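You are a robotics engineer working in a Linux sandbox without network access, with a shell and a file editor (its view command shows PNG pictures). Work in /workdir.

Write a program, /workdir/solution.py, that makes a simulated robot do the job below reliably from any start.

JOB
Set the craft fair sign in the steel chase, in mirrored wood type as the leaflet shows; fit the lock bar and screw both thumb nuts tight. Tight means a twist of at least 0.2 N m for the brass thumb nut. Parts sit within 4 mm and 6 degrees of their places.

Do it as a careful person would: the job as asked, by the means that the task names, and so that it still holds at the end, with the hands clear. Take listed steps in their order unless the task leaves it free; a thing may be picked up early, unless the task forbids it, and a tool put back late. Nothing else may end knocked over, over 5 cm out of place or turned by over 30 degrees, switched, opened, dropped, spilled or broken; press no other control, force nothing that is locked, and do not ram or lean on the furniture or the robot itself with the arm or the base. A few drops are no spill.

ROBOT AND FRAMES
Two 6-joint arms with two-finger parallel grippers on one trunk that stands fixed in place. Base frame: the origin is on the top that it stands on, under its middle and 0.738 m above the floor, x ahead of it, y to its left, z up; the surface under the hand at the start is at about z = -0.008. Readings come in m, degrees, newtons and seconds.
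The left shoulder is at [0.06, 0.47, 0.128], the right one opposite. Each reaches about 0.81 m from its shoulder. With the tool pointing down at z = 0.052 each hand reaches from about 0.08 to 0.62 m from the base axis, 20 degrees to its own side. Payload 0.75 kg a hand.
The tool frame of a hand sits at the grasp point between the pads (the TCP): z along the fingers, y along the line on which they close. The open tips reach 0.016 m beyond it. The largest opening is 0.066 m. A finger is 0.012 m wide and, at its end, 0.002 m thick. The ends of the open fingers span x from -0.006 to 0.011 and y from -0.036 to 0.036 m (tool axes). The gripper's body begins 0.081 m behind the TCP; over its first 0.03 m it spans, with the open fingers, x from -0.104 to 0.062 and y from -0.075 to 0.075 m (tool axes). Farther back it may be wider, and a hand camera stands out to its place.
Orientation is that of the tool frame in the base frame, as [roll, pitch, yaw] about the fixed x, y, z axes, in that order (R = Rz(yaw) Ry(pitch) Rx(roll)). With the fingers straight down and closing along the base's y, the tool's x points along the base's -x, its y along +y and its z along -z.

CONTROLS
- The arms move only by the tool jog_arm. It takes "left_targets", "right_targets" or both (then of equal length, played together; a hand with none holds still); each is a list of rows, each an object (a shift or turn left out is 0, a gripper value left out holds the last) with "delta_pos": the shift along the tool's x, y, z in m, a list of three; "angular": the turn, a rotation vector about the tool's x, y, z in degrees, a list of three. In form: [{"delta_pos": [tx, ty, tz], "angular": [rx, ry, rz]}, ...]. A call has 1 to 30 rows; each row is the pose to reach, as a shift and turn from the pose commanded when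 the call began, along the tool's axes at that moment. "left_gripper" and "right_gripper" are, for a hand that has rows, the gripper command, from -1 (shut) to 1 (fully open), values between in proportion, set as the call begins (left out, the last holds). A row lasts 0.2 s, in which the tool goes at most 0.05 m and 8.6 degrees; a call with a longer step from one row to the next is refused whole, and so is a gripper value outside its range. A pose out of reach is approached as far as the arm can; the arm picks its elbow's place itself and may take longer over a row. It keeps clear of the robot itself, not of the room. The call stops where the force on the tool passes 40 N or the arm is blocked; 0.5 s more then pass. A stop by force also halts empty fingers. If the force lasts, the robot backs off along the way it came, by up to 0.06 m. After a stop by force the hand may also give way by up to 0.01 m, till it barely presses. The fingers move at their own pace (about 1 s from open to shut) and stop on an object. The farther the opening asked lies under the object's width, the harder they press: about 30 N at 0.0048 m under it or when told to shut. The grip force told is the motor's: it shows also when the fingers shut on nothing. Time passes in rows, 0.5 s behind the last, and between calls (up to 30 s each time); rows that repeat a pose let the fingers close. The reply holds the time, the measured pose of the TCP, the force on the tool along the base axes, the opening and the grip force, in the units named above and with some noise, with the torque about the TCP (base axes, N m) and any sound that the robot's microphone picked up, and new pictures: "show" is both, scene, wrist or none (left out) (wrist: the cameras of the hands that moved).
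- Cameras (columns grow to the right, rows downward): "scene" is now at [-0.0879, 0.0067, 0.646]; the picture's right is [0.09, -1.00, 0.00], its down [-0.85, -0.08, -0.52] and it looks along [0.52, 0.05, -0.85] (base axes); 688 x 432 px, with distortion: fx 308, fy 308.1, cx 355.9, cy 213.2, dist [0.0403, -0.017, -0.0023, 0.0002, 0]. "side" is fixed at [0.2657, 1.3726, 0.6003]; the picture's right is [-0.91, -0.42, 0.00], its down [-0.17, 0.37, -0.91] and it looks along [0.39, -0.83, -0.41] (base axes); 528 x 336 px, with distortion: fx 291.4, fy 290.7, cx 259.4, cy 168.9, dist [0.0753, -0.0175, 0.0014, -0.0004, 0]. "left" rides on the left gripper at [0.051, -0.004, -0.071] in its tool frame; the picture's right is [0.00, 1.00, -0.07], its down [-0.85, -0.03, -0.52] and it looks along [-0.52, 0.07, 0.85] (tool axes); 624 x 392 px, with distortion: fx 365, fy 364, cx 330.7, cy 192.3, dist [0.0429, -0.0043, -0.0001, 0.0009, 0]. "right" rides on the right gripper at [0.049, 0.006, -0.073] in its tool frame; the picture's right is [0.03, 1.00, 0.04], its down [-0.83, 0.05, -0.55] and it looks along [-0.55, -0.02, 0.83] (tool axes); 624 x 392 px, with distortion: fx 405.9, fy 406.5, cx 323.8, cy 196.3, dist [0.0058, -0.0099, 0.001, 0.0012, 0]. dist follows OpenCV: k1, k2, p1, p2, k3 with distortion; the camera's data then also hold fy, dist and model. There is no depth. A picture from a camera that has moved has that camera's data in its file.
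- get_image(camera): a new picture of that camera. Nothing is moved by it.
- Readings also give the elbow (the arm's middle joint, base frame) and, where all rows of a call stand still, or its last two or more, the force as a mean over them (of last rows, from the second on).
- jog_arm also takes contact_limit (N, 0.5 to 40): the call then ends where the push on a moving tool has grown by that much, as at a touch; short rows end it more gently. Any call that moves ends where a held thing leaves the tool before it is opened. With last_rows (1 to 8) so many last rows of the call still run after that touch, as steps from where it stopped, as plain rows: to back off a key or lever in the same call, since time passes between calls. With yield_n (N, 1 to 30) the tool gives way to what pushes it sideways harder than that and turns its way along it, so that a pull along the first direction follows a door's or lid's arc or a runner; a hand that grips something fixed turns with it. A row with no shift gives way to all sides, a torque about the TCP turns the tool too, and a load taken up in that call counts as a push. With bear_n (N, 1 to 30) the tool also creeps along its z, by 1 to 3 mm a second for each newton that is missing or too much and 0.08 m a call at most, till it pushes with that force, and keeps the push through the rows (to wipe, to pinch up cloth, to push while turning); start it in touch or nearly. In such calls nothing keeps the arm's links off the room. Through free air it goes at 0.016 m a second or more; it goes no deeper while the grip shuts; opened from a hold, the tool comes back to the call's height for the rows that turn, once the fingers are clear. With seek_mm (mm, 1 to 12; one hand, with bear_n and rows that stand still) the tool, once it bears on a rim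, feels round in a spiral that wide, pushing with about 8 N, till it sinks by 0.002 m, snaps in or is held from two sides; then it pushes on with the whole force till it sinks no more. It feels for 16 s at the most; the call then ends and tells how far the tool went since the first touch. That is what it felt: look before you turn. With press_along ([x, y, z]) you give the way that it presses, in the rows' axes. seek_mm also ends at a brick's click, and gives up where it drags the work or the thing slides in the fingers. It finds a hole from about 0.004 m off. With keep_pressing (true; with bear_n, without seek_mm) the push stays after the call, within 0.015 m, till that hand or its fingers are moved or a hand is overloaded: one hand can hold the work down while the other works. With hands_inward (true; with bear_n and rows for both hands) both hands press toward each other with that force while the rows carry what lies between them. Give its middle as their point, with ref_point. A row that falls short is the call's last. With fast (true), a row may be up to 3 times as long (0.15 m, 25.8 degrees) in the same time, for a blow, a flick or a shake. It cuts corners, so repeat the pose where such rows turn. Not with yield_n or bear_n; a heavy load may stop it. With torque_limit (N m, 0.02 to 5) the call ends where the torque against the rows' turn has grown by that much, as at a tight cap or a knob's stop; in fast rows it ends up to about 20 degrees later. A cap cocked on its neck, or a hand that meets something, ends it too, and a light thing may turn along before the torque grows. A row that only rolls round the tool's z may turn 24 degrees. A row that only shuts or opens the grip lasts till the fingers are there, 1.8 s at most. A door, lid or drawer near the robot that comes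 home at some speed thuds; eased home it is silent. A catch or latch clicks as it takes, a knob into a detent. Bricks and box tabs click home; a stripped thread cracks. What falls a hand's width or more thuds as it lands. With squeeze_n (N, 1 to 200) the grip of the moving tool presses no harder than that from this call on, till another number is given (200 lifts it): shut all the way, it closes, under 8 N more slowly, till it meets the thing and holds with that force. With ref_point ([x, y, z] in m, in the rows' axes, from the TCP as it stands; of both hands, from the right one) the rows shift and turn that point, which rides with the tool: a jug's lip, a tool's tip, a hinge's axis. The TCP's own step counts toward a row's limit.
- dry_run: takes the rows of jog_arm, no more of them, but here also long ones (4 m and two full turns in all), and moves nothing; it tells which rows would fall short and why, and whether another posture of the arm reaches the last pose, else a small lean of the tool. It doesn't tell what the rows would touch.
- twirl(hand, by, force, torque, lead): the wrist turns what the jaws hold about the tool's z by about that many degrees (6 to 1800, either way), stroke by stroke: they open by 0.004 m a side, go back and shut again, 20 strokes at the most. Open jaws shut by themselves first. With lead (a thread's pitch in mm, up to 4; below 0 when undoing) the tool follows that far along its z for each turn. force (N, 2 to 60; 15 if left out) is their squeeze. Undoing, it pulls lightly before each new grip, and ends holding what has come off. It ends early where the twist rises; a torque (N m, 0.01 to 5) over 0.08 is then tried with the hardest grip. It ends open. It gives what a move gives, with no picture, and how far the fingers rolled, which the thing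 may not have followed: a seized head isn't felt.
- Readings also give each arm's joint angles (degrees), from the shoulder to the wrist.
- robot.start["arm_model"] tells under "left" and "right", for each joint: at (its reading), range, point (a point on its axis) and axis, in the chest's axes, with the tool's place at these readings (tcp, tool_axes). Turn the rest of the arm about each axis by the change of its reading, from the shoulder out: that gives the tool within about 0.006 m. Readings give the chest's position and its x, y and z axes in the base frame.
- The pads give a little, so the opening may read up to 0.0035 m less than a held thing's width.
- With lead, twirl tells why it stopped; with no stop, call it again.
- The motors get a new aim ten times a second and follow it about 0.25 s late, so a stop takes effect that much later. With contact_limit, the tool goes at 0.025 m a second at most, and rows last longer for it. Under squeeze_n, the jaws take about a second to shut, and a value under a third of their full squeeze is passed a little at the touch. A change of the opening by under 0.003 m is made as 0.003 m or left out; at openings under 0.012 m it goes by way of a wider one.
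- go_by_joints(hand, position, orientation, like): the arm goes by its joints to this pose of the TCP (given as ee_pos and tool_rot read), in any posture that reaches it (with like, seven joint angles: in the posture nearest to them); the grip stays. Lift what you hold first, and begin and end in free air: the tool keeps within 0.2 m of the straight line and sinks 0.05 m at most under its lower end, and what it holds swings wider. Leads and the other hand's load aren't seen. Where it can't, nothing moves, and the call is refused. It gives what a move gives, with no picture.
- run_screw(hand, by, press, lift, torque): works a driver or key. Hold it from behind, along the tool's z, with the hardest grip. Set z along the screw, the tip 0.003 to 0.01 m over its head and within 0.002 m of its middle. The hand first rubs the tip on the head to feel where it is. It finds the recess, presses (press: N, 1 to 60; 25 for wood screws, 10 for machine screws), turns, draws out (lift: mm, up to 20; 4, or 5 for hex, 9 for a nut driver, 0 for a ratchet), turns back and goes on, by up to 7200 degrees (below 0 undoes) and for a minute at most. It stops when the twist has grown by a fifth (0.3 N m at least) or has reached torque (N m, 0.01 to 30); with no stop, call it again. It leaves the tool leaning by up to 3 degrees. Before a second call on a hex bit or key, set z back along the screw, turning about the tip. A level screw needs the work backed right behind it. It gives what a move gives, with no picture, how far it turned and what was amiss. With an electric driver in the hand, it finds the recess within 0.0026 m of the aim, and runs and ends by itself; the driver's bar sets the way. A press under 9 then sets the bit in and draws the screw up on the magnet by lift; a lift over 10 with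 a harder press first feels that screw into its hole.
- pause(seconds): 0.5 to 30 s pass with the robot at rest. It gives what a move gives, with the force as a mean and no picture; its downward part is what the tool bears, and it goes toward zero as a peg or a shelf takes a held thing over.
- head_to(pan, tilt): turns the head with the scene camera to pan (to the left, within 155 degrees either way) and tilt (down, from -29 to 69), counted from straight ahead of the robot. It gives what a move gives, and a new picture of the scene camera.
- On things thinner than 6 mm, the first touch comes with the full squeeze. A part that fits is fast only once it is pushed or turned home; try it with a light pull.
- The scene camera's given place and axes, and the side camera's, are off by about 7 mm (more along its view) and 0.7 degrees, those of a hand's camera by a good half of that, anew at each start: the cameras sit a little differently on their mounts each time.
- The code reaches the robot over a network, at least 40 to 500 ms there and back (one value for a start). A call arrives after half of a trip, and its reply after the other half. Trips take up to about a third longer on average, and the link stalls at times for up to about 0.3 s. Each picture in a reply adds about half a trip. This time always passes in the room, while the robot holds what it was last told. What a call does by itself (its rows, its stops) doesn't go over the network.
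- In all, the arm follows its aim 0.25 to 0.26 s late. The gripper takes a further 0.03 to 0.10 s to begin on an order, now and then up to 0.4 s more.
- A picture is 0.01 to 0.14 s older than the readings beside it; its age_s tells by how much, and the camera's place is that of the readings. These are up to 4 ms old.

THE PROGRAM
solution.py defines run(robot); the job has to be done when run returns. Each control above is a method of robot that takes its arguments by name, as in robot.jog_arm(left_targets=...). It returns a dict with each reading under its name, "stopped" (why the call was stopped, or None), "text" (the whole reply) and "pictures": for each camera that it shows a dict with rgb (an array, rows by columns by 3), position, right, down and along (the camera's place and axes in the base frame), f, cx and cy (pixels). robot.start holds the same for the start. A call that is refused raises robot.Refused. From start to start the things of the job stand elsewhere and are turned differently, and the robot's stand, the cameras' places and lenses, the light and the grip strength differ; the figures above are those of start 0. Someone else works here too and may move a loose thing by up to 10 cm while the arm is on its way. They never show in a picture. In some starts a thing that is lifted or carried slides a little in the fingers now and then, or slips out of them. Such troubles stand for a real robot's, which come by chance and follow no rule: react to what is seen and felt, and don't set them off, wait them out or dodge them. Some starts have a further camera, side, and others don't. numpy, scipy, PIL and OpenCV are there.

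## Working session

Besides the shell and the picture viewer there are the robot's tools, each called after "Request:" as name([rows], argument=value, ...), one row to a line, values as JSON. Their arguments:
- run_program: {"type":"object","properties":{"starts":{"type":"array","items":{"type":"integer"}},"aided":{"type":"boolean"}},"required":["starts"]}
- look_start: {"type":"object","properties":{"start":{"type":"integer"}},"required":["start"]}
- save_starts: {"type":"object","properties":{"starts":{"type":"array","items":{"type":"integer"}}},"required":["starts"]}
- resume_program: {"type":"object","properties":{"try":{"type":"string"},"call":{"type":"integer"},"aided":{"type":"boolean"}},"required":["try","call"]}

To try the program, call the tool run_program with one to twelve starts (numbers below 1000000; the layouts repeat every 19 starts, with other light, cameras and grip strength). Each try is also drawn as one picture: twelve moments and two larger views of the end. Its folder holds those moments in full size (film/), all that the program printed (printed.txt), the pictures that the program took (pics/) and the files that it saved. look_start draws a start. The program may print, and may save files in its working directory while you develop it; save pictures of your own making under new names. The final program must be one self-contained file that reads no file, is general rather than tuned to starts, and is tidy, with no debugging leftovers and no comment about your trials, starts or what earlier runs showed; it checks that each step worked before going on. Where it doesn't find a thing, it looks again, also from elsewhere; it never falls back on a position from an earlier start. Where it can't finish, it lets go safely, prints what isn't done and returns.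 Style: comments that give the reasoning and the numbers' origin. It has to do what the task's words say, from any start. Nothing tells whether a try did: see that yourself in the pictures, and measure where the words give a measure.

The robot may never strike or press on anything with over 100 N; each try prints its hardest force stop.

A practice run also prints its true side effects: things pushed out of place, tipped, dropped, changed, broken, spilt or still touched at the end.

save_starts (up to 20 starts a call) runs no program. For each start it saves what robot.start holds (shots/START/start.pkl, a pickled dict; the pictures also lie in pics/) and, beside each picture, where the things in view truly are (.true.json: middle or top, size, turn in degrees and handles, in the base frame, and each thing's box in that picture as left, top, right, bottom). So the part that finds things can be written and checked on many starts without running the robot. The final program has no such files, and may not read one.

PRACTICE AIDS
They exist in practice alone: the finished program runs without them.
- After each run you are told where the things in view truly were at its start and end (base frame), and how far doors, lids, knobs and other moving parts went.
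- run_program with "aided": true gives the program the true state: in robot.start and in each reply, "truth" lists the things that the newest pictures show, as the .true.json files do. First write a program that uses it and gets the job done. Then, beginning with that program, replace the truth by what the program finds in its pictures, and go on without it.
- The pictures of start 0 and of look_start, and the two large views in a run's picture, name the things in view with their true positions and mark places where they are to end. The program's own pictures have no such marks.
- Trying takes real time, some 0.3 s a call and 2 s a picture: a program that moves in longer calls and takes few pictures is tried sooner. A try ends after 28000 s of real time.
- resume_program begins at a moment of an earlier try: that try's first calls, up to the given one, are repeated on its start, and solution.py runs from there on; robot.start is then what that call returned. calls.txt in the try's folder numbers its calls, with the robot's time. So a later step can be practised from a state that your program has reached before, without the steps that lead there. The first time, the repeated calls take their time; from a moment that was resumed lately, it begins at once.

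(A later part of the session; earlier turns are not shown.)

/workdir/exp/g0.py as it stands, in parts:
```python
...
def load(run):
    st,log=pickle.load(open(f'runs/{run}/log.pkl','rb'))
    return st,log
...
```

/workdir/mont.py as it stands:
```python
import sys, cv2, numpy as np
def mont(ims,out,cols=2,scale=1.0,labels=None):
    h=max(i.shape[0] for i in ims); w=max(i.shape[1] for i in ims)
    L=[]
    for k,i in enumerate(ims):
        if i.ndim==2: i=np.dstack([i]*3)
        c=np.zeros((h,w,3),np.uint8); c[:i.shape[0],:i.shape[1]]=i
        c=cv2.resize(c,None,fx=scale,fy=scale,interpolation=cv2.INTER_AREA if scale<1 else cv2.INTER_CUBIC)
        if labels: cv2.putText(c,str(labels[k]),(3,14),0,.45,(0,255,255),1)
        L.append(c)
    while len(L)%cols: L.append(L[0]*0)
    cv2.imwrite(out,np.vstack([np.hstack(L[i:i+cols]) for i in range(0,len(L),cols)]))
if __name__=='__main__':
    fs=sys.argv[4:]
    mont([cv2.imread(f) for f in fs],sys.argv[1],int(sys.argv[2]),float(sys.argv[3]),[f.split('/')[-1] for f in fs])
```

```bash
cd /workdir && ls runs/050_start855014 runs/050_start855014/film | head -40; ls runs/050_start855014/pics/*.png | tail -6; F=""; for d in runs/050_*; do F="$F $(ls $d/pics/*.png | tail -2 | head -1)"; done; python3 mont.py v/final_ends.png 3 0.85 $F; cat dev/peaks.py | head -30; python3 dev/peaks.py '050_*'; for d in runs/050_*; do echo $d $(grep -c "held thing left" $d/calls.txt); done; tail -5 runs/050_start855014/calls.txt | cut -c1-250
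```

```text
runs/050_start855014:
calls.txt
film
film.png
pics
printed.txt
solution.py

runs/050_start855014/film:
00_0s.png
01_55s.png
02_112s.png
03_189s.png
04_300s.png
05_415s.png
06_634s.png
07_830s.png
08_1024s.png
09_1265s.png
10_1485s.png
11_1800s.png
runs/050_start855014/pics/791_left.png
runs/050_start855014/pics/807_left.png
runs/050_start855014/pics/823_left.png
runs/050_start855014/pics/839_left.png
runs/050_start855014/pics/841_left.png
runs/050_start855014/pics/843_left.png
# the greatest twist of each pull, per nut
import sys,glob
for d in sorted(sum((glob.glob('/workdir/runs/'+a) for a in sys.argv[1:]),[])):
    out='';cur=[];F=0
    for l in open(d+'/notes.txt',errors='ignore'):
        w=l.split()
        if len(w)<2: continue
        if w[1]=='twist': cur.append(float(w[2]));continue
        if cur: out+=' %.2f(%d)'%(max(cur),len(cur));cur=[]
        if w[1]=='whole' and out and out[-1]!='|': out+=' |'
        if w[1]=='shut': F=w[-1]
    print(d.split('start')[-1],F,out.replace('0.','.'))
runs/050_start855002 0
runs/050_start855003 0
runs/050_start855006 0
runs/050_start855008 0
runs/050_start855010 0
runs/050_start855012 0
runs/050_start855013 0
runs/050_start855014 0
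runs/050_start855015 0
runs/050_start855016 0
runs/050_start855017 0
runs/050_start855018 0
777 1791.2 s jog_arm
778 1792.0 s jog_arm
779 1794.3 s jog_arm
780 1795.0 s jog_arm
781 1799.5 s jog_armTraceback (most recent call last):
  File "/workdir/dev/peaks.py", line 5, in <module>
    for l in open(d+'/notes.txt',errors='ignore'):
             ~~~~^^^^^^^^^^^^^^^^^^^^^^^^^^^^^^^^
FileNotFoundError: [Errno 2] No such file or directory: '/workdir/runs/050_start855002/notes.txt'
```

View /workdir/runs/050_start855014/film.png

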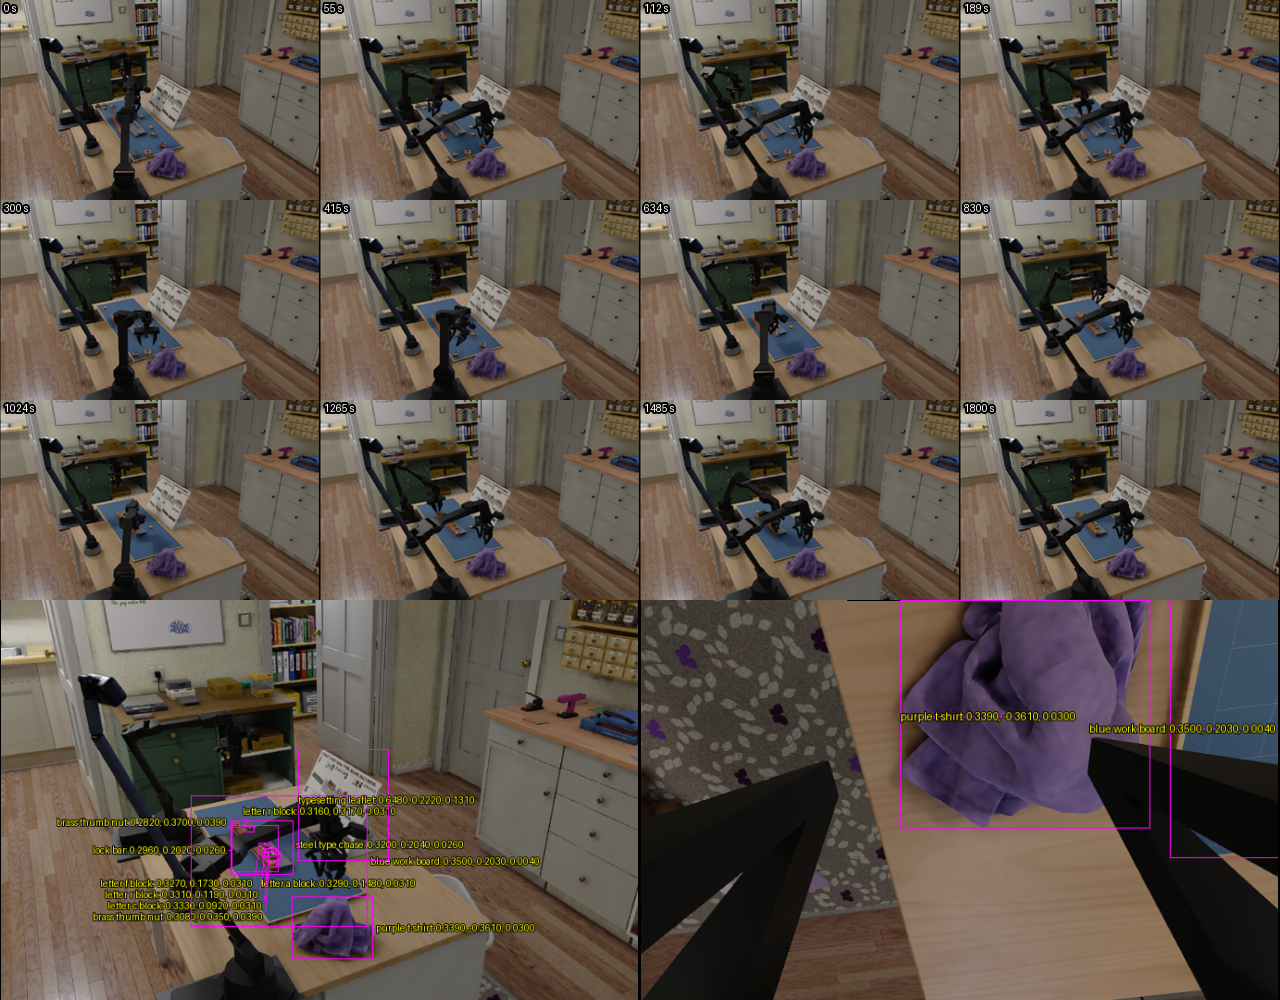

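View /workdir/v/final_ends.png

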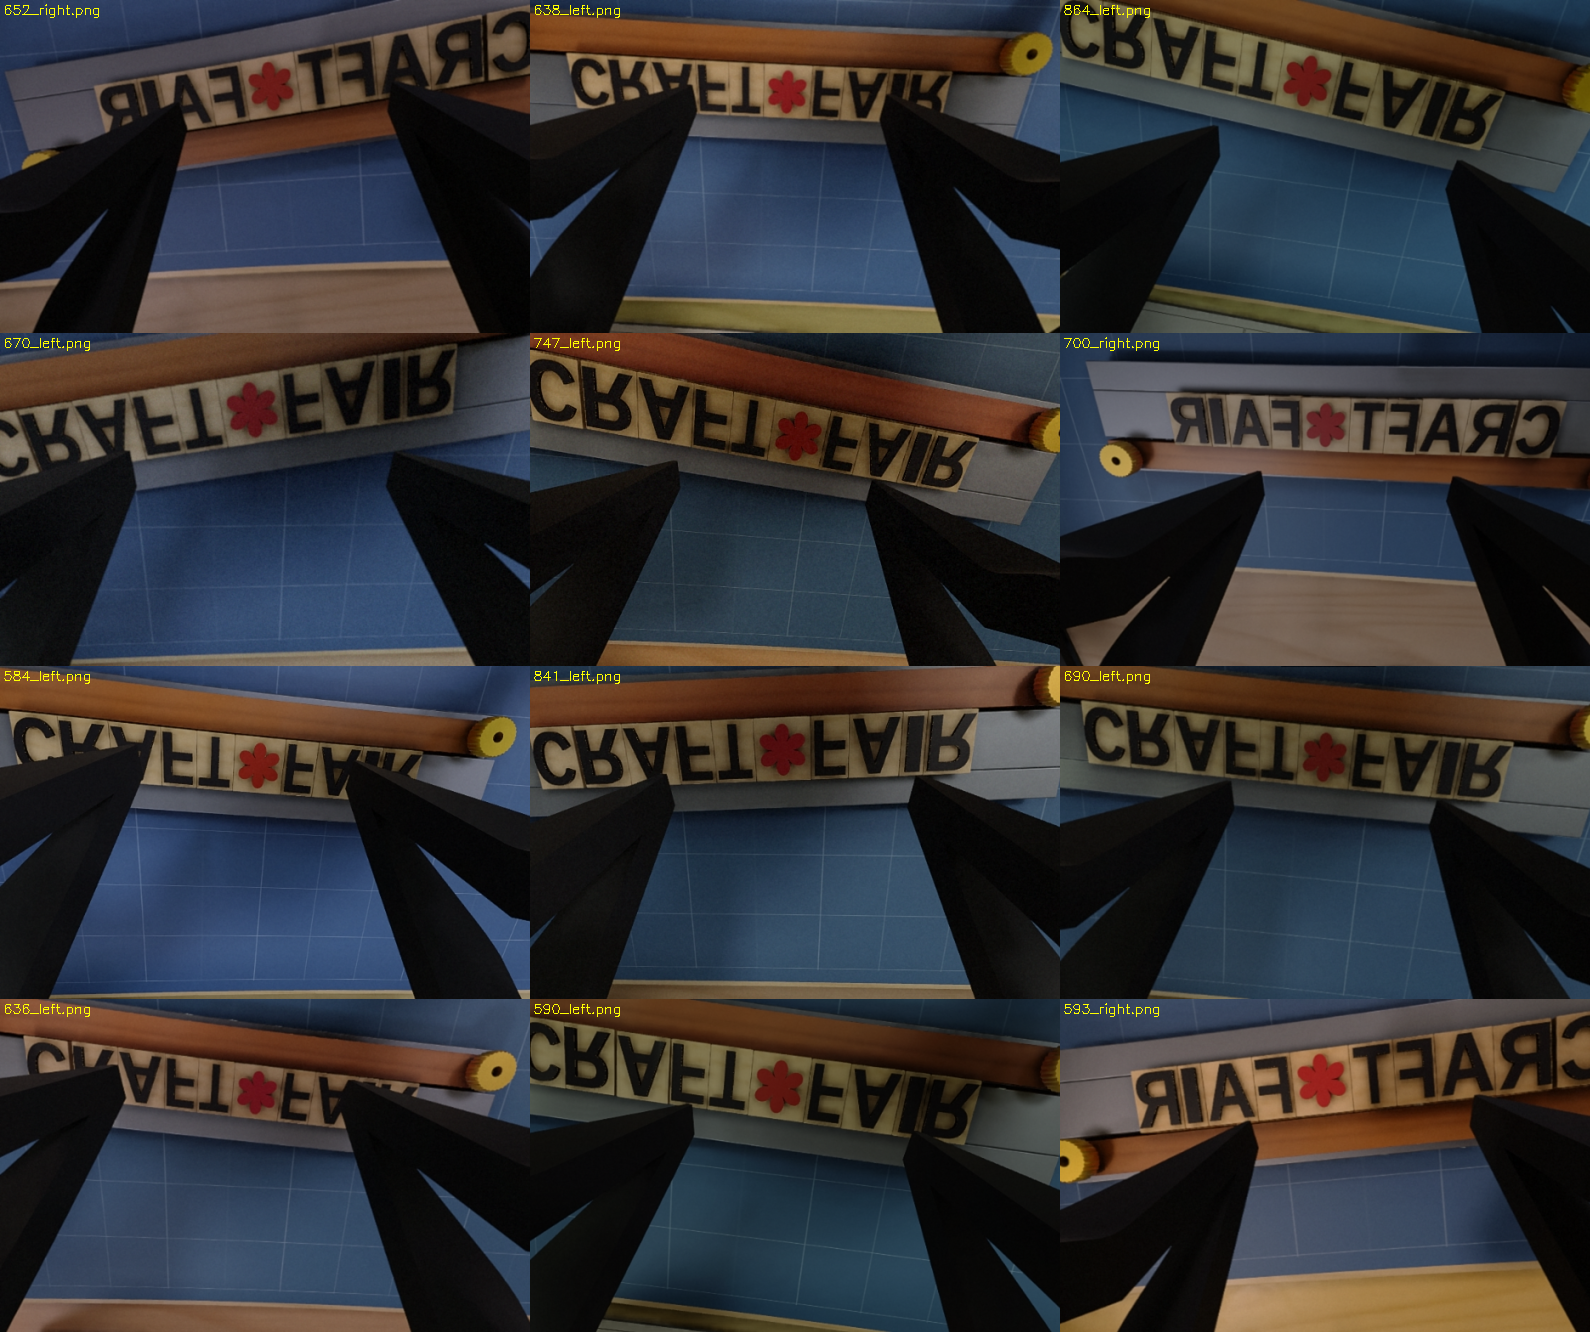

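```bash
cd /workdir && for d in runs/050_*; do echo "$d: $(grep -v 's jog_arm$' $d/calls.txt | grep -v 'get_image' | cut -d' ' -f4- | sort | uniq -c | tr '\n' ';' | cut -c1-300)"; done; cmp solution.py runs/050_start855014/solution.py && echo same; python3 mont.py v/e14.png 3 0.85 runs/050_start855014/pics/839_left.png runs/050_start855014/pics/841_left.png runs/050_start855014/pics/843_left.png; head -21 solution.py; grep -n "^LINE" -B4 -A2 solution.py
```

```text
runs/050_start855002:       5 go_by_joints;
runs/050_start855003:       6 go_by_joints;
runs/050_start855006:       6 go_by_joints;
runs/050_start855008:       6 go_by_joints;
runs/050_start855010:       5 go_by_joints;
runs/050_start855012:       5 go_by_joints;
runs/050_start855013:       6 go_by_joints;
runs/050_start855014:       6 go_by_joints;
runs/050_start855015:       4 go_by_joints;
runs/050_start855016:       6 go_by_joints;
runs/050_start855017:       6 go_by_joints;
runs/050_start855018:       5 go_by_joints;
same
"""Sets the craft fair sign: ten blocks of wood type, the lock bar and two thumb nuts.

The arms' readings are off by millimetres and degrees, the line of type has 3 mm of play and the
bar 0.3 mm. So all is measured with the hands' cameras against the grid printed on the work board:
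each picture tells where the hand truly is, and outlines fitted to the pictures tell where the
parts are, on the bench and in the fingers.

Lengths are in mm and poses are 4 x 4 matrices. Unless told otherwise they are in the board's
frame: origin in the middle of its top, x away from the robot, y to the left, z up.
"""

import contextlib
import copy
import functools
import itertools
from dataclasses import dataclass, replace

import cv2
import numpy as np
from scipy.ndimage import gaussian_filter1d
from scipy.spatial.transform import Rotation
593-# ------------------------------------------------------------------------------------------------
594-
595-# The line as the leaflet shows it, from left to right with the rail at the top. Type reads
596-# backward, so it prints CRAFT * FAIR. The leaflet's steps (FAIR, flower, CRAFT) run the same way.
597:LINE = "RIAF*TFARC"
598-
599-# All sizes below are measured in close pictures. A set is larger or smaller by some percent as a
```

```bash
cd /workdir && ls runs/050_start855006/pics | head -8; cat $(ls runs/050_start855006/pics/*.json | sed -n 60p) | cut -c1-600; echo; python3 - <<'E'
import glob,json,cv2,numpy as np
L={855002:(.667,.029),855003:(.652,.115),855006:(.654,.087),855008:(.668,.067),855010:(.67,.16),855012:(.648,.042),855013:(.632,.098),855014:(.648,.222),855015:(.681,.22),855016:(.669,.166),855017:(.658,.138),855018:(.678,.103)}
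T=[]
for s,(x,y) in L.items():
    best=None
    for j in sorted(glob.glob(f'runs/050_start{s}/pics/*.json')):
        if j.endswith('.true.json'): continue
        c=json.load(open(j))
        try: R=np.array([c['right'],c['down'],c['along']]);p=np.array(c['position']);f=c.get('f',c.get('fx'))
        except KeyError: print(c.keys());raise
        q=(np.array([[x,y+d,.13+h] for d in(-.17,.17) for h in (-.06,.06)])-p)@R.T
        if (q[:,2]<.05).any(): continue
        u=q[:,:2]/q[:,2:]*f+(c['cx'],c['cy'])
        if (u>0).all() and (u<(2*c['cx'],2*c['cy'])).all():
            a=np.ptp(u,axis=0).prod()
            if not best or a>best[0]: best=(a,j,u.mean(0))
    print(s,best and best[1])
    if best:
        im=cv2.imread(best[1][:-5]+'.png');T.append(cv2.resize(cv2.getRectSubPix(im,(200,110),tuple(map(float,best[2]))),None,fx=2.6,fy=2.6,interpolation=cv2.INTER_CUBIC))
if T:
    T+=[0*T[0]]*(-len(T)%3);cv2.imwrite('v/leaflets12.png',np.vstack([np.hstack(T[i:i+3]) for i in range(0,len(T),3)]))
E
```

```text
000_left.json
000_left.png
000_right.json
000_right.png
000_scene.json
000_scene.png
000_side.json
000_side.png
{"position": [0.3406, 0.0793, 0.1593], "right": [0.981, -0.1742, -0.0853], "down": [-0.0845, -0.7798, 0.6203], "along": [-0.1746, -0.6013, -0.7797], "f": 333.2, "cx": 324.1, "cy": 194.5, "fy": 333.1, "dist": [0.0377, -0.0191, -0.0003, 0.0, 0], "model": "radial", "age_s": 0.031}

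855002 runs/050_start855002/pics/000_scene.json
855003 runs/050_start855003/pics/000_scene.json
855006 runs/050_start855006/pics/000_scene.json
855008 runs/050_start855008/pics/000_scene.json
855010 runs/050_start855010/pics/000_scene.json
855012 runs/050_start855012/pics/291_right.json
855013 runs/050_start855013/pics/000_scene.json
855014 runs/050_start855014/pics/000_scene.json
855015 runs/050_start855015/pics/000_scene.json
855016 runs/050_start855016/pics/000_scene.json
855017 runs/050_start855017/pics/000_scene.json
855018 runs/050_start855018/pics/000_scene.json
```

View /workdir/v/leaflets12.png

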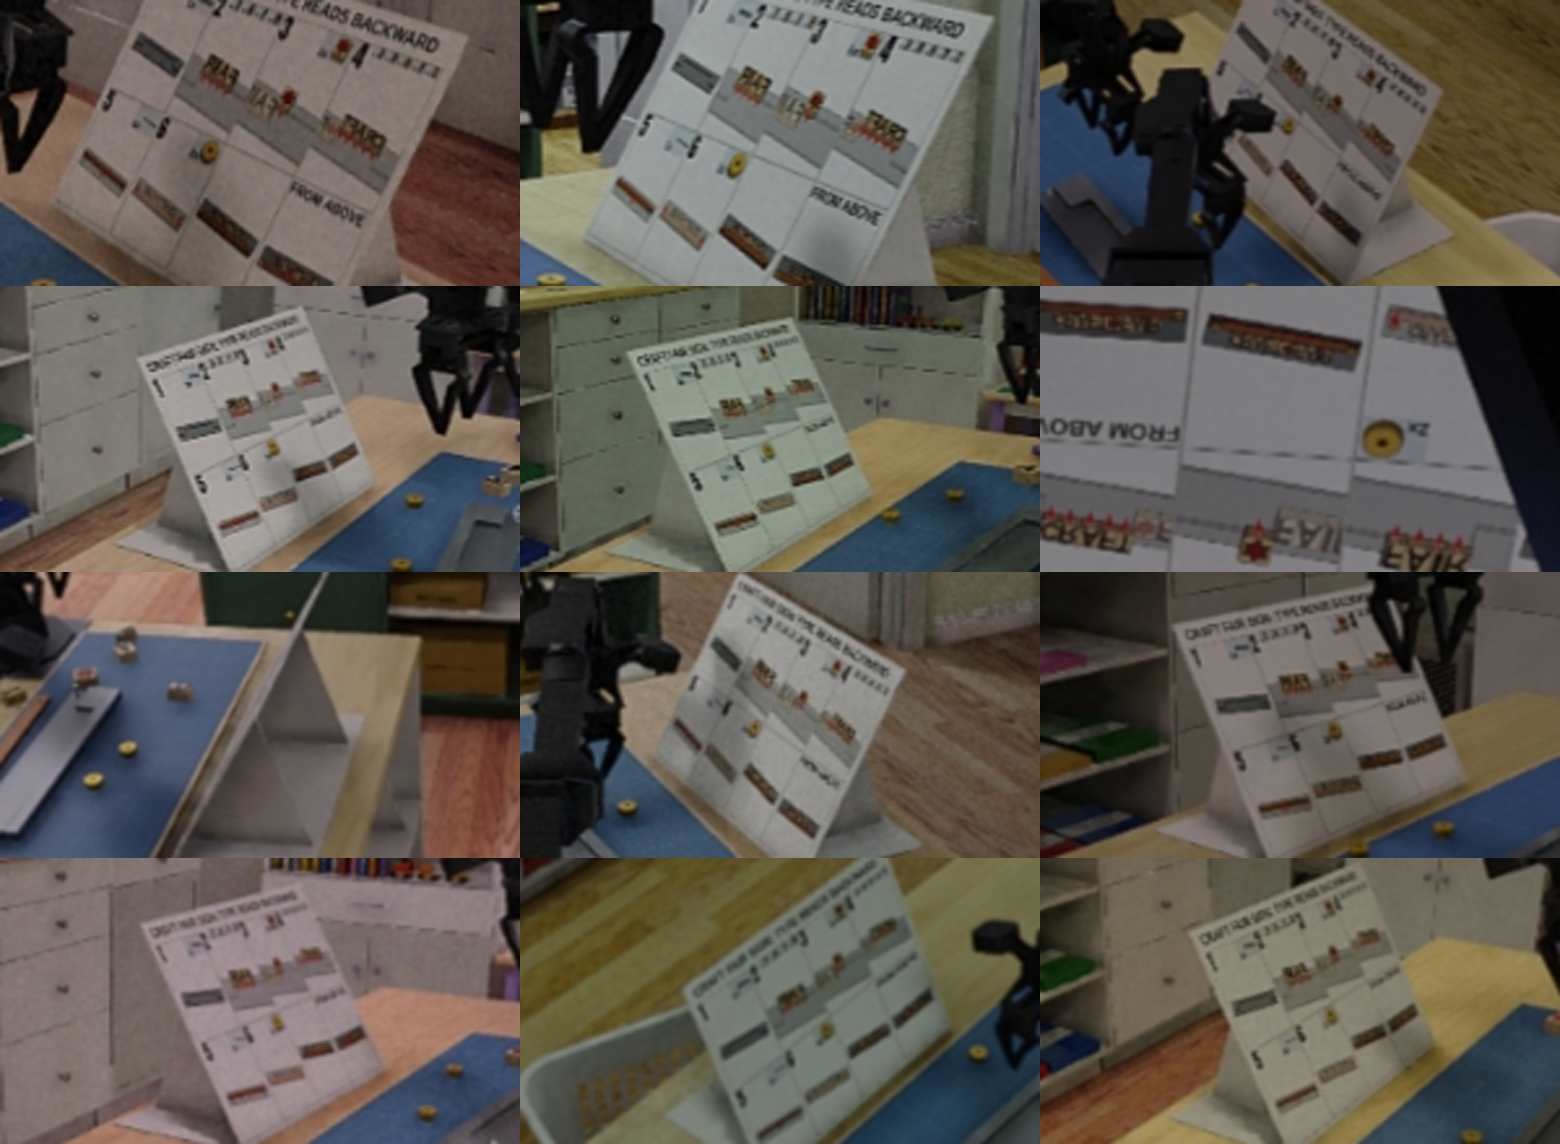

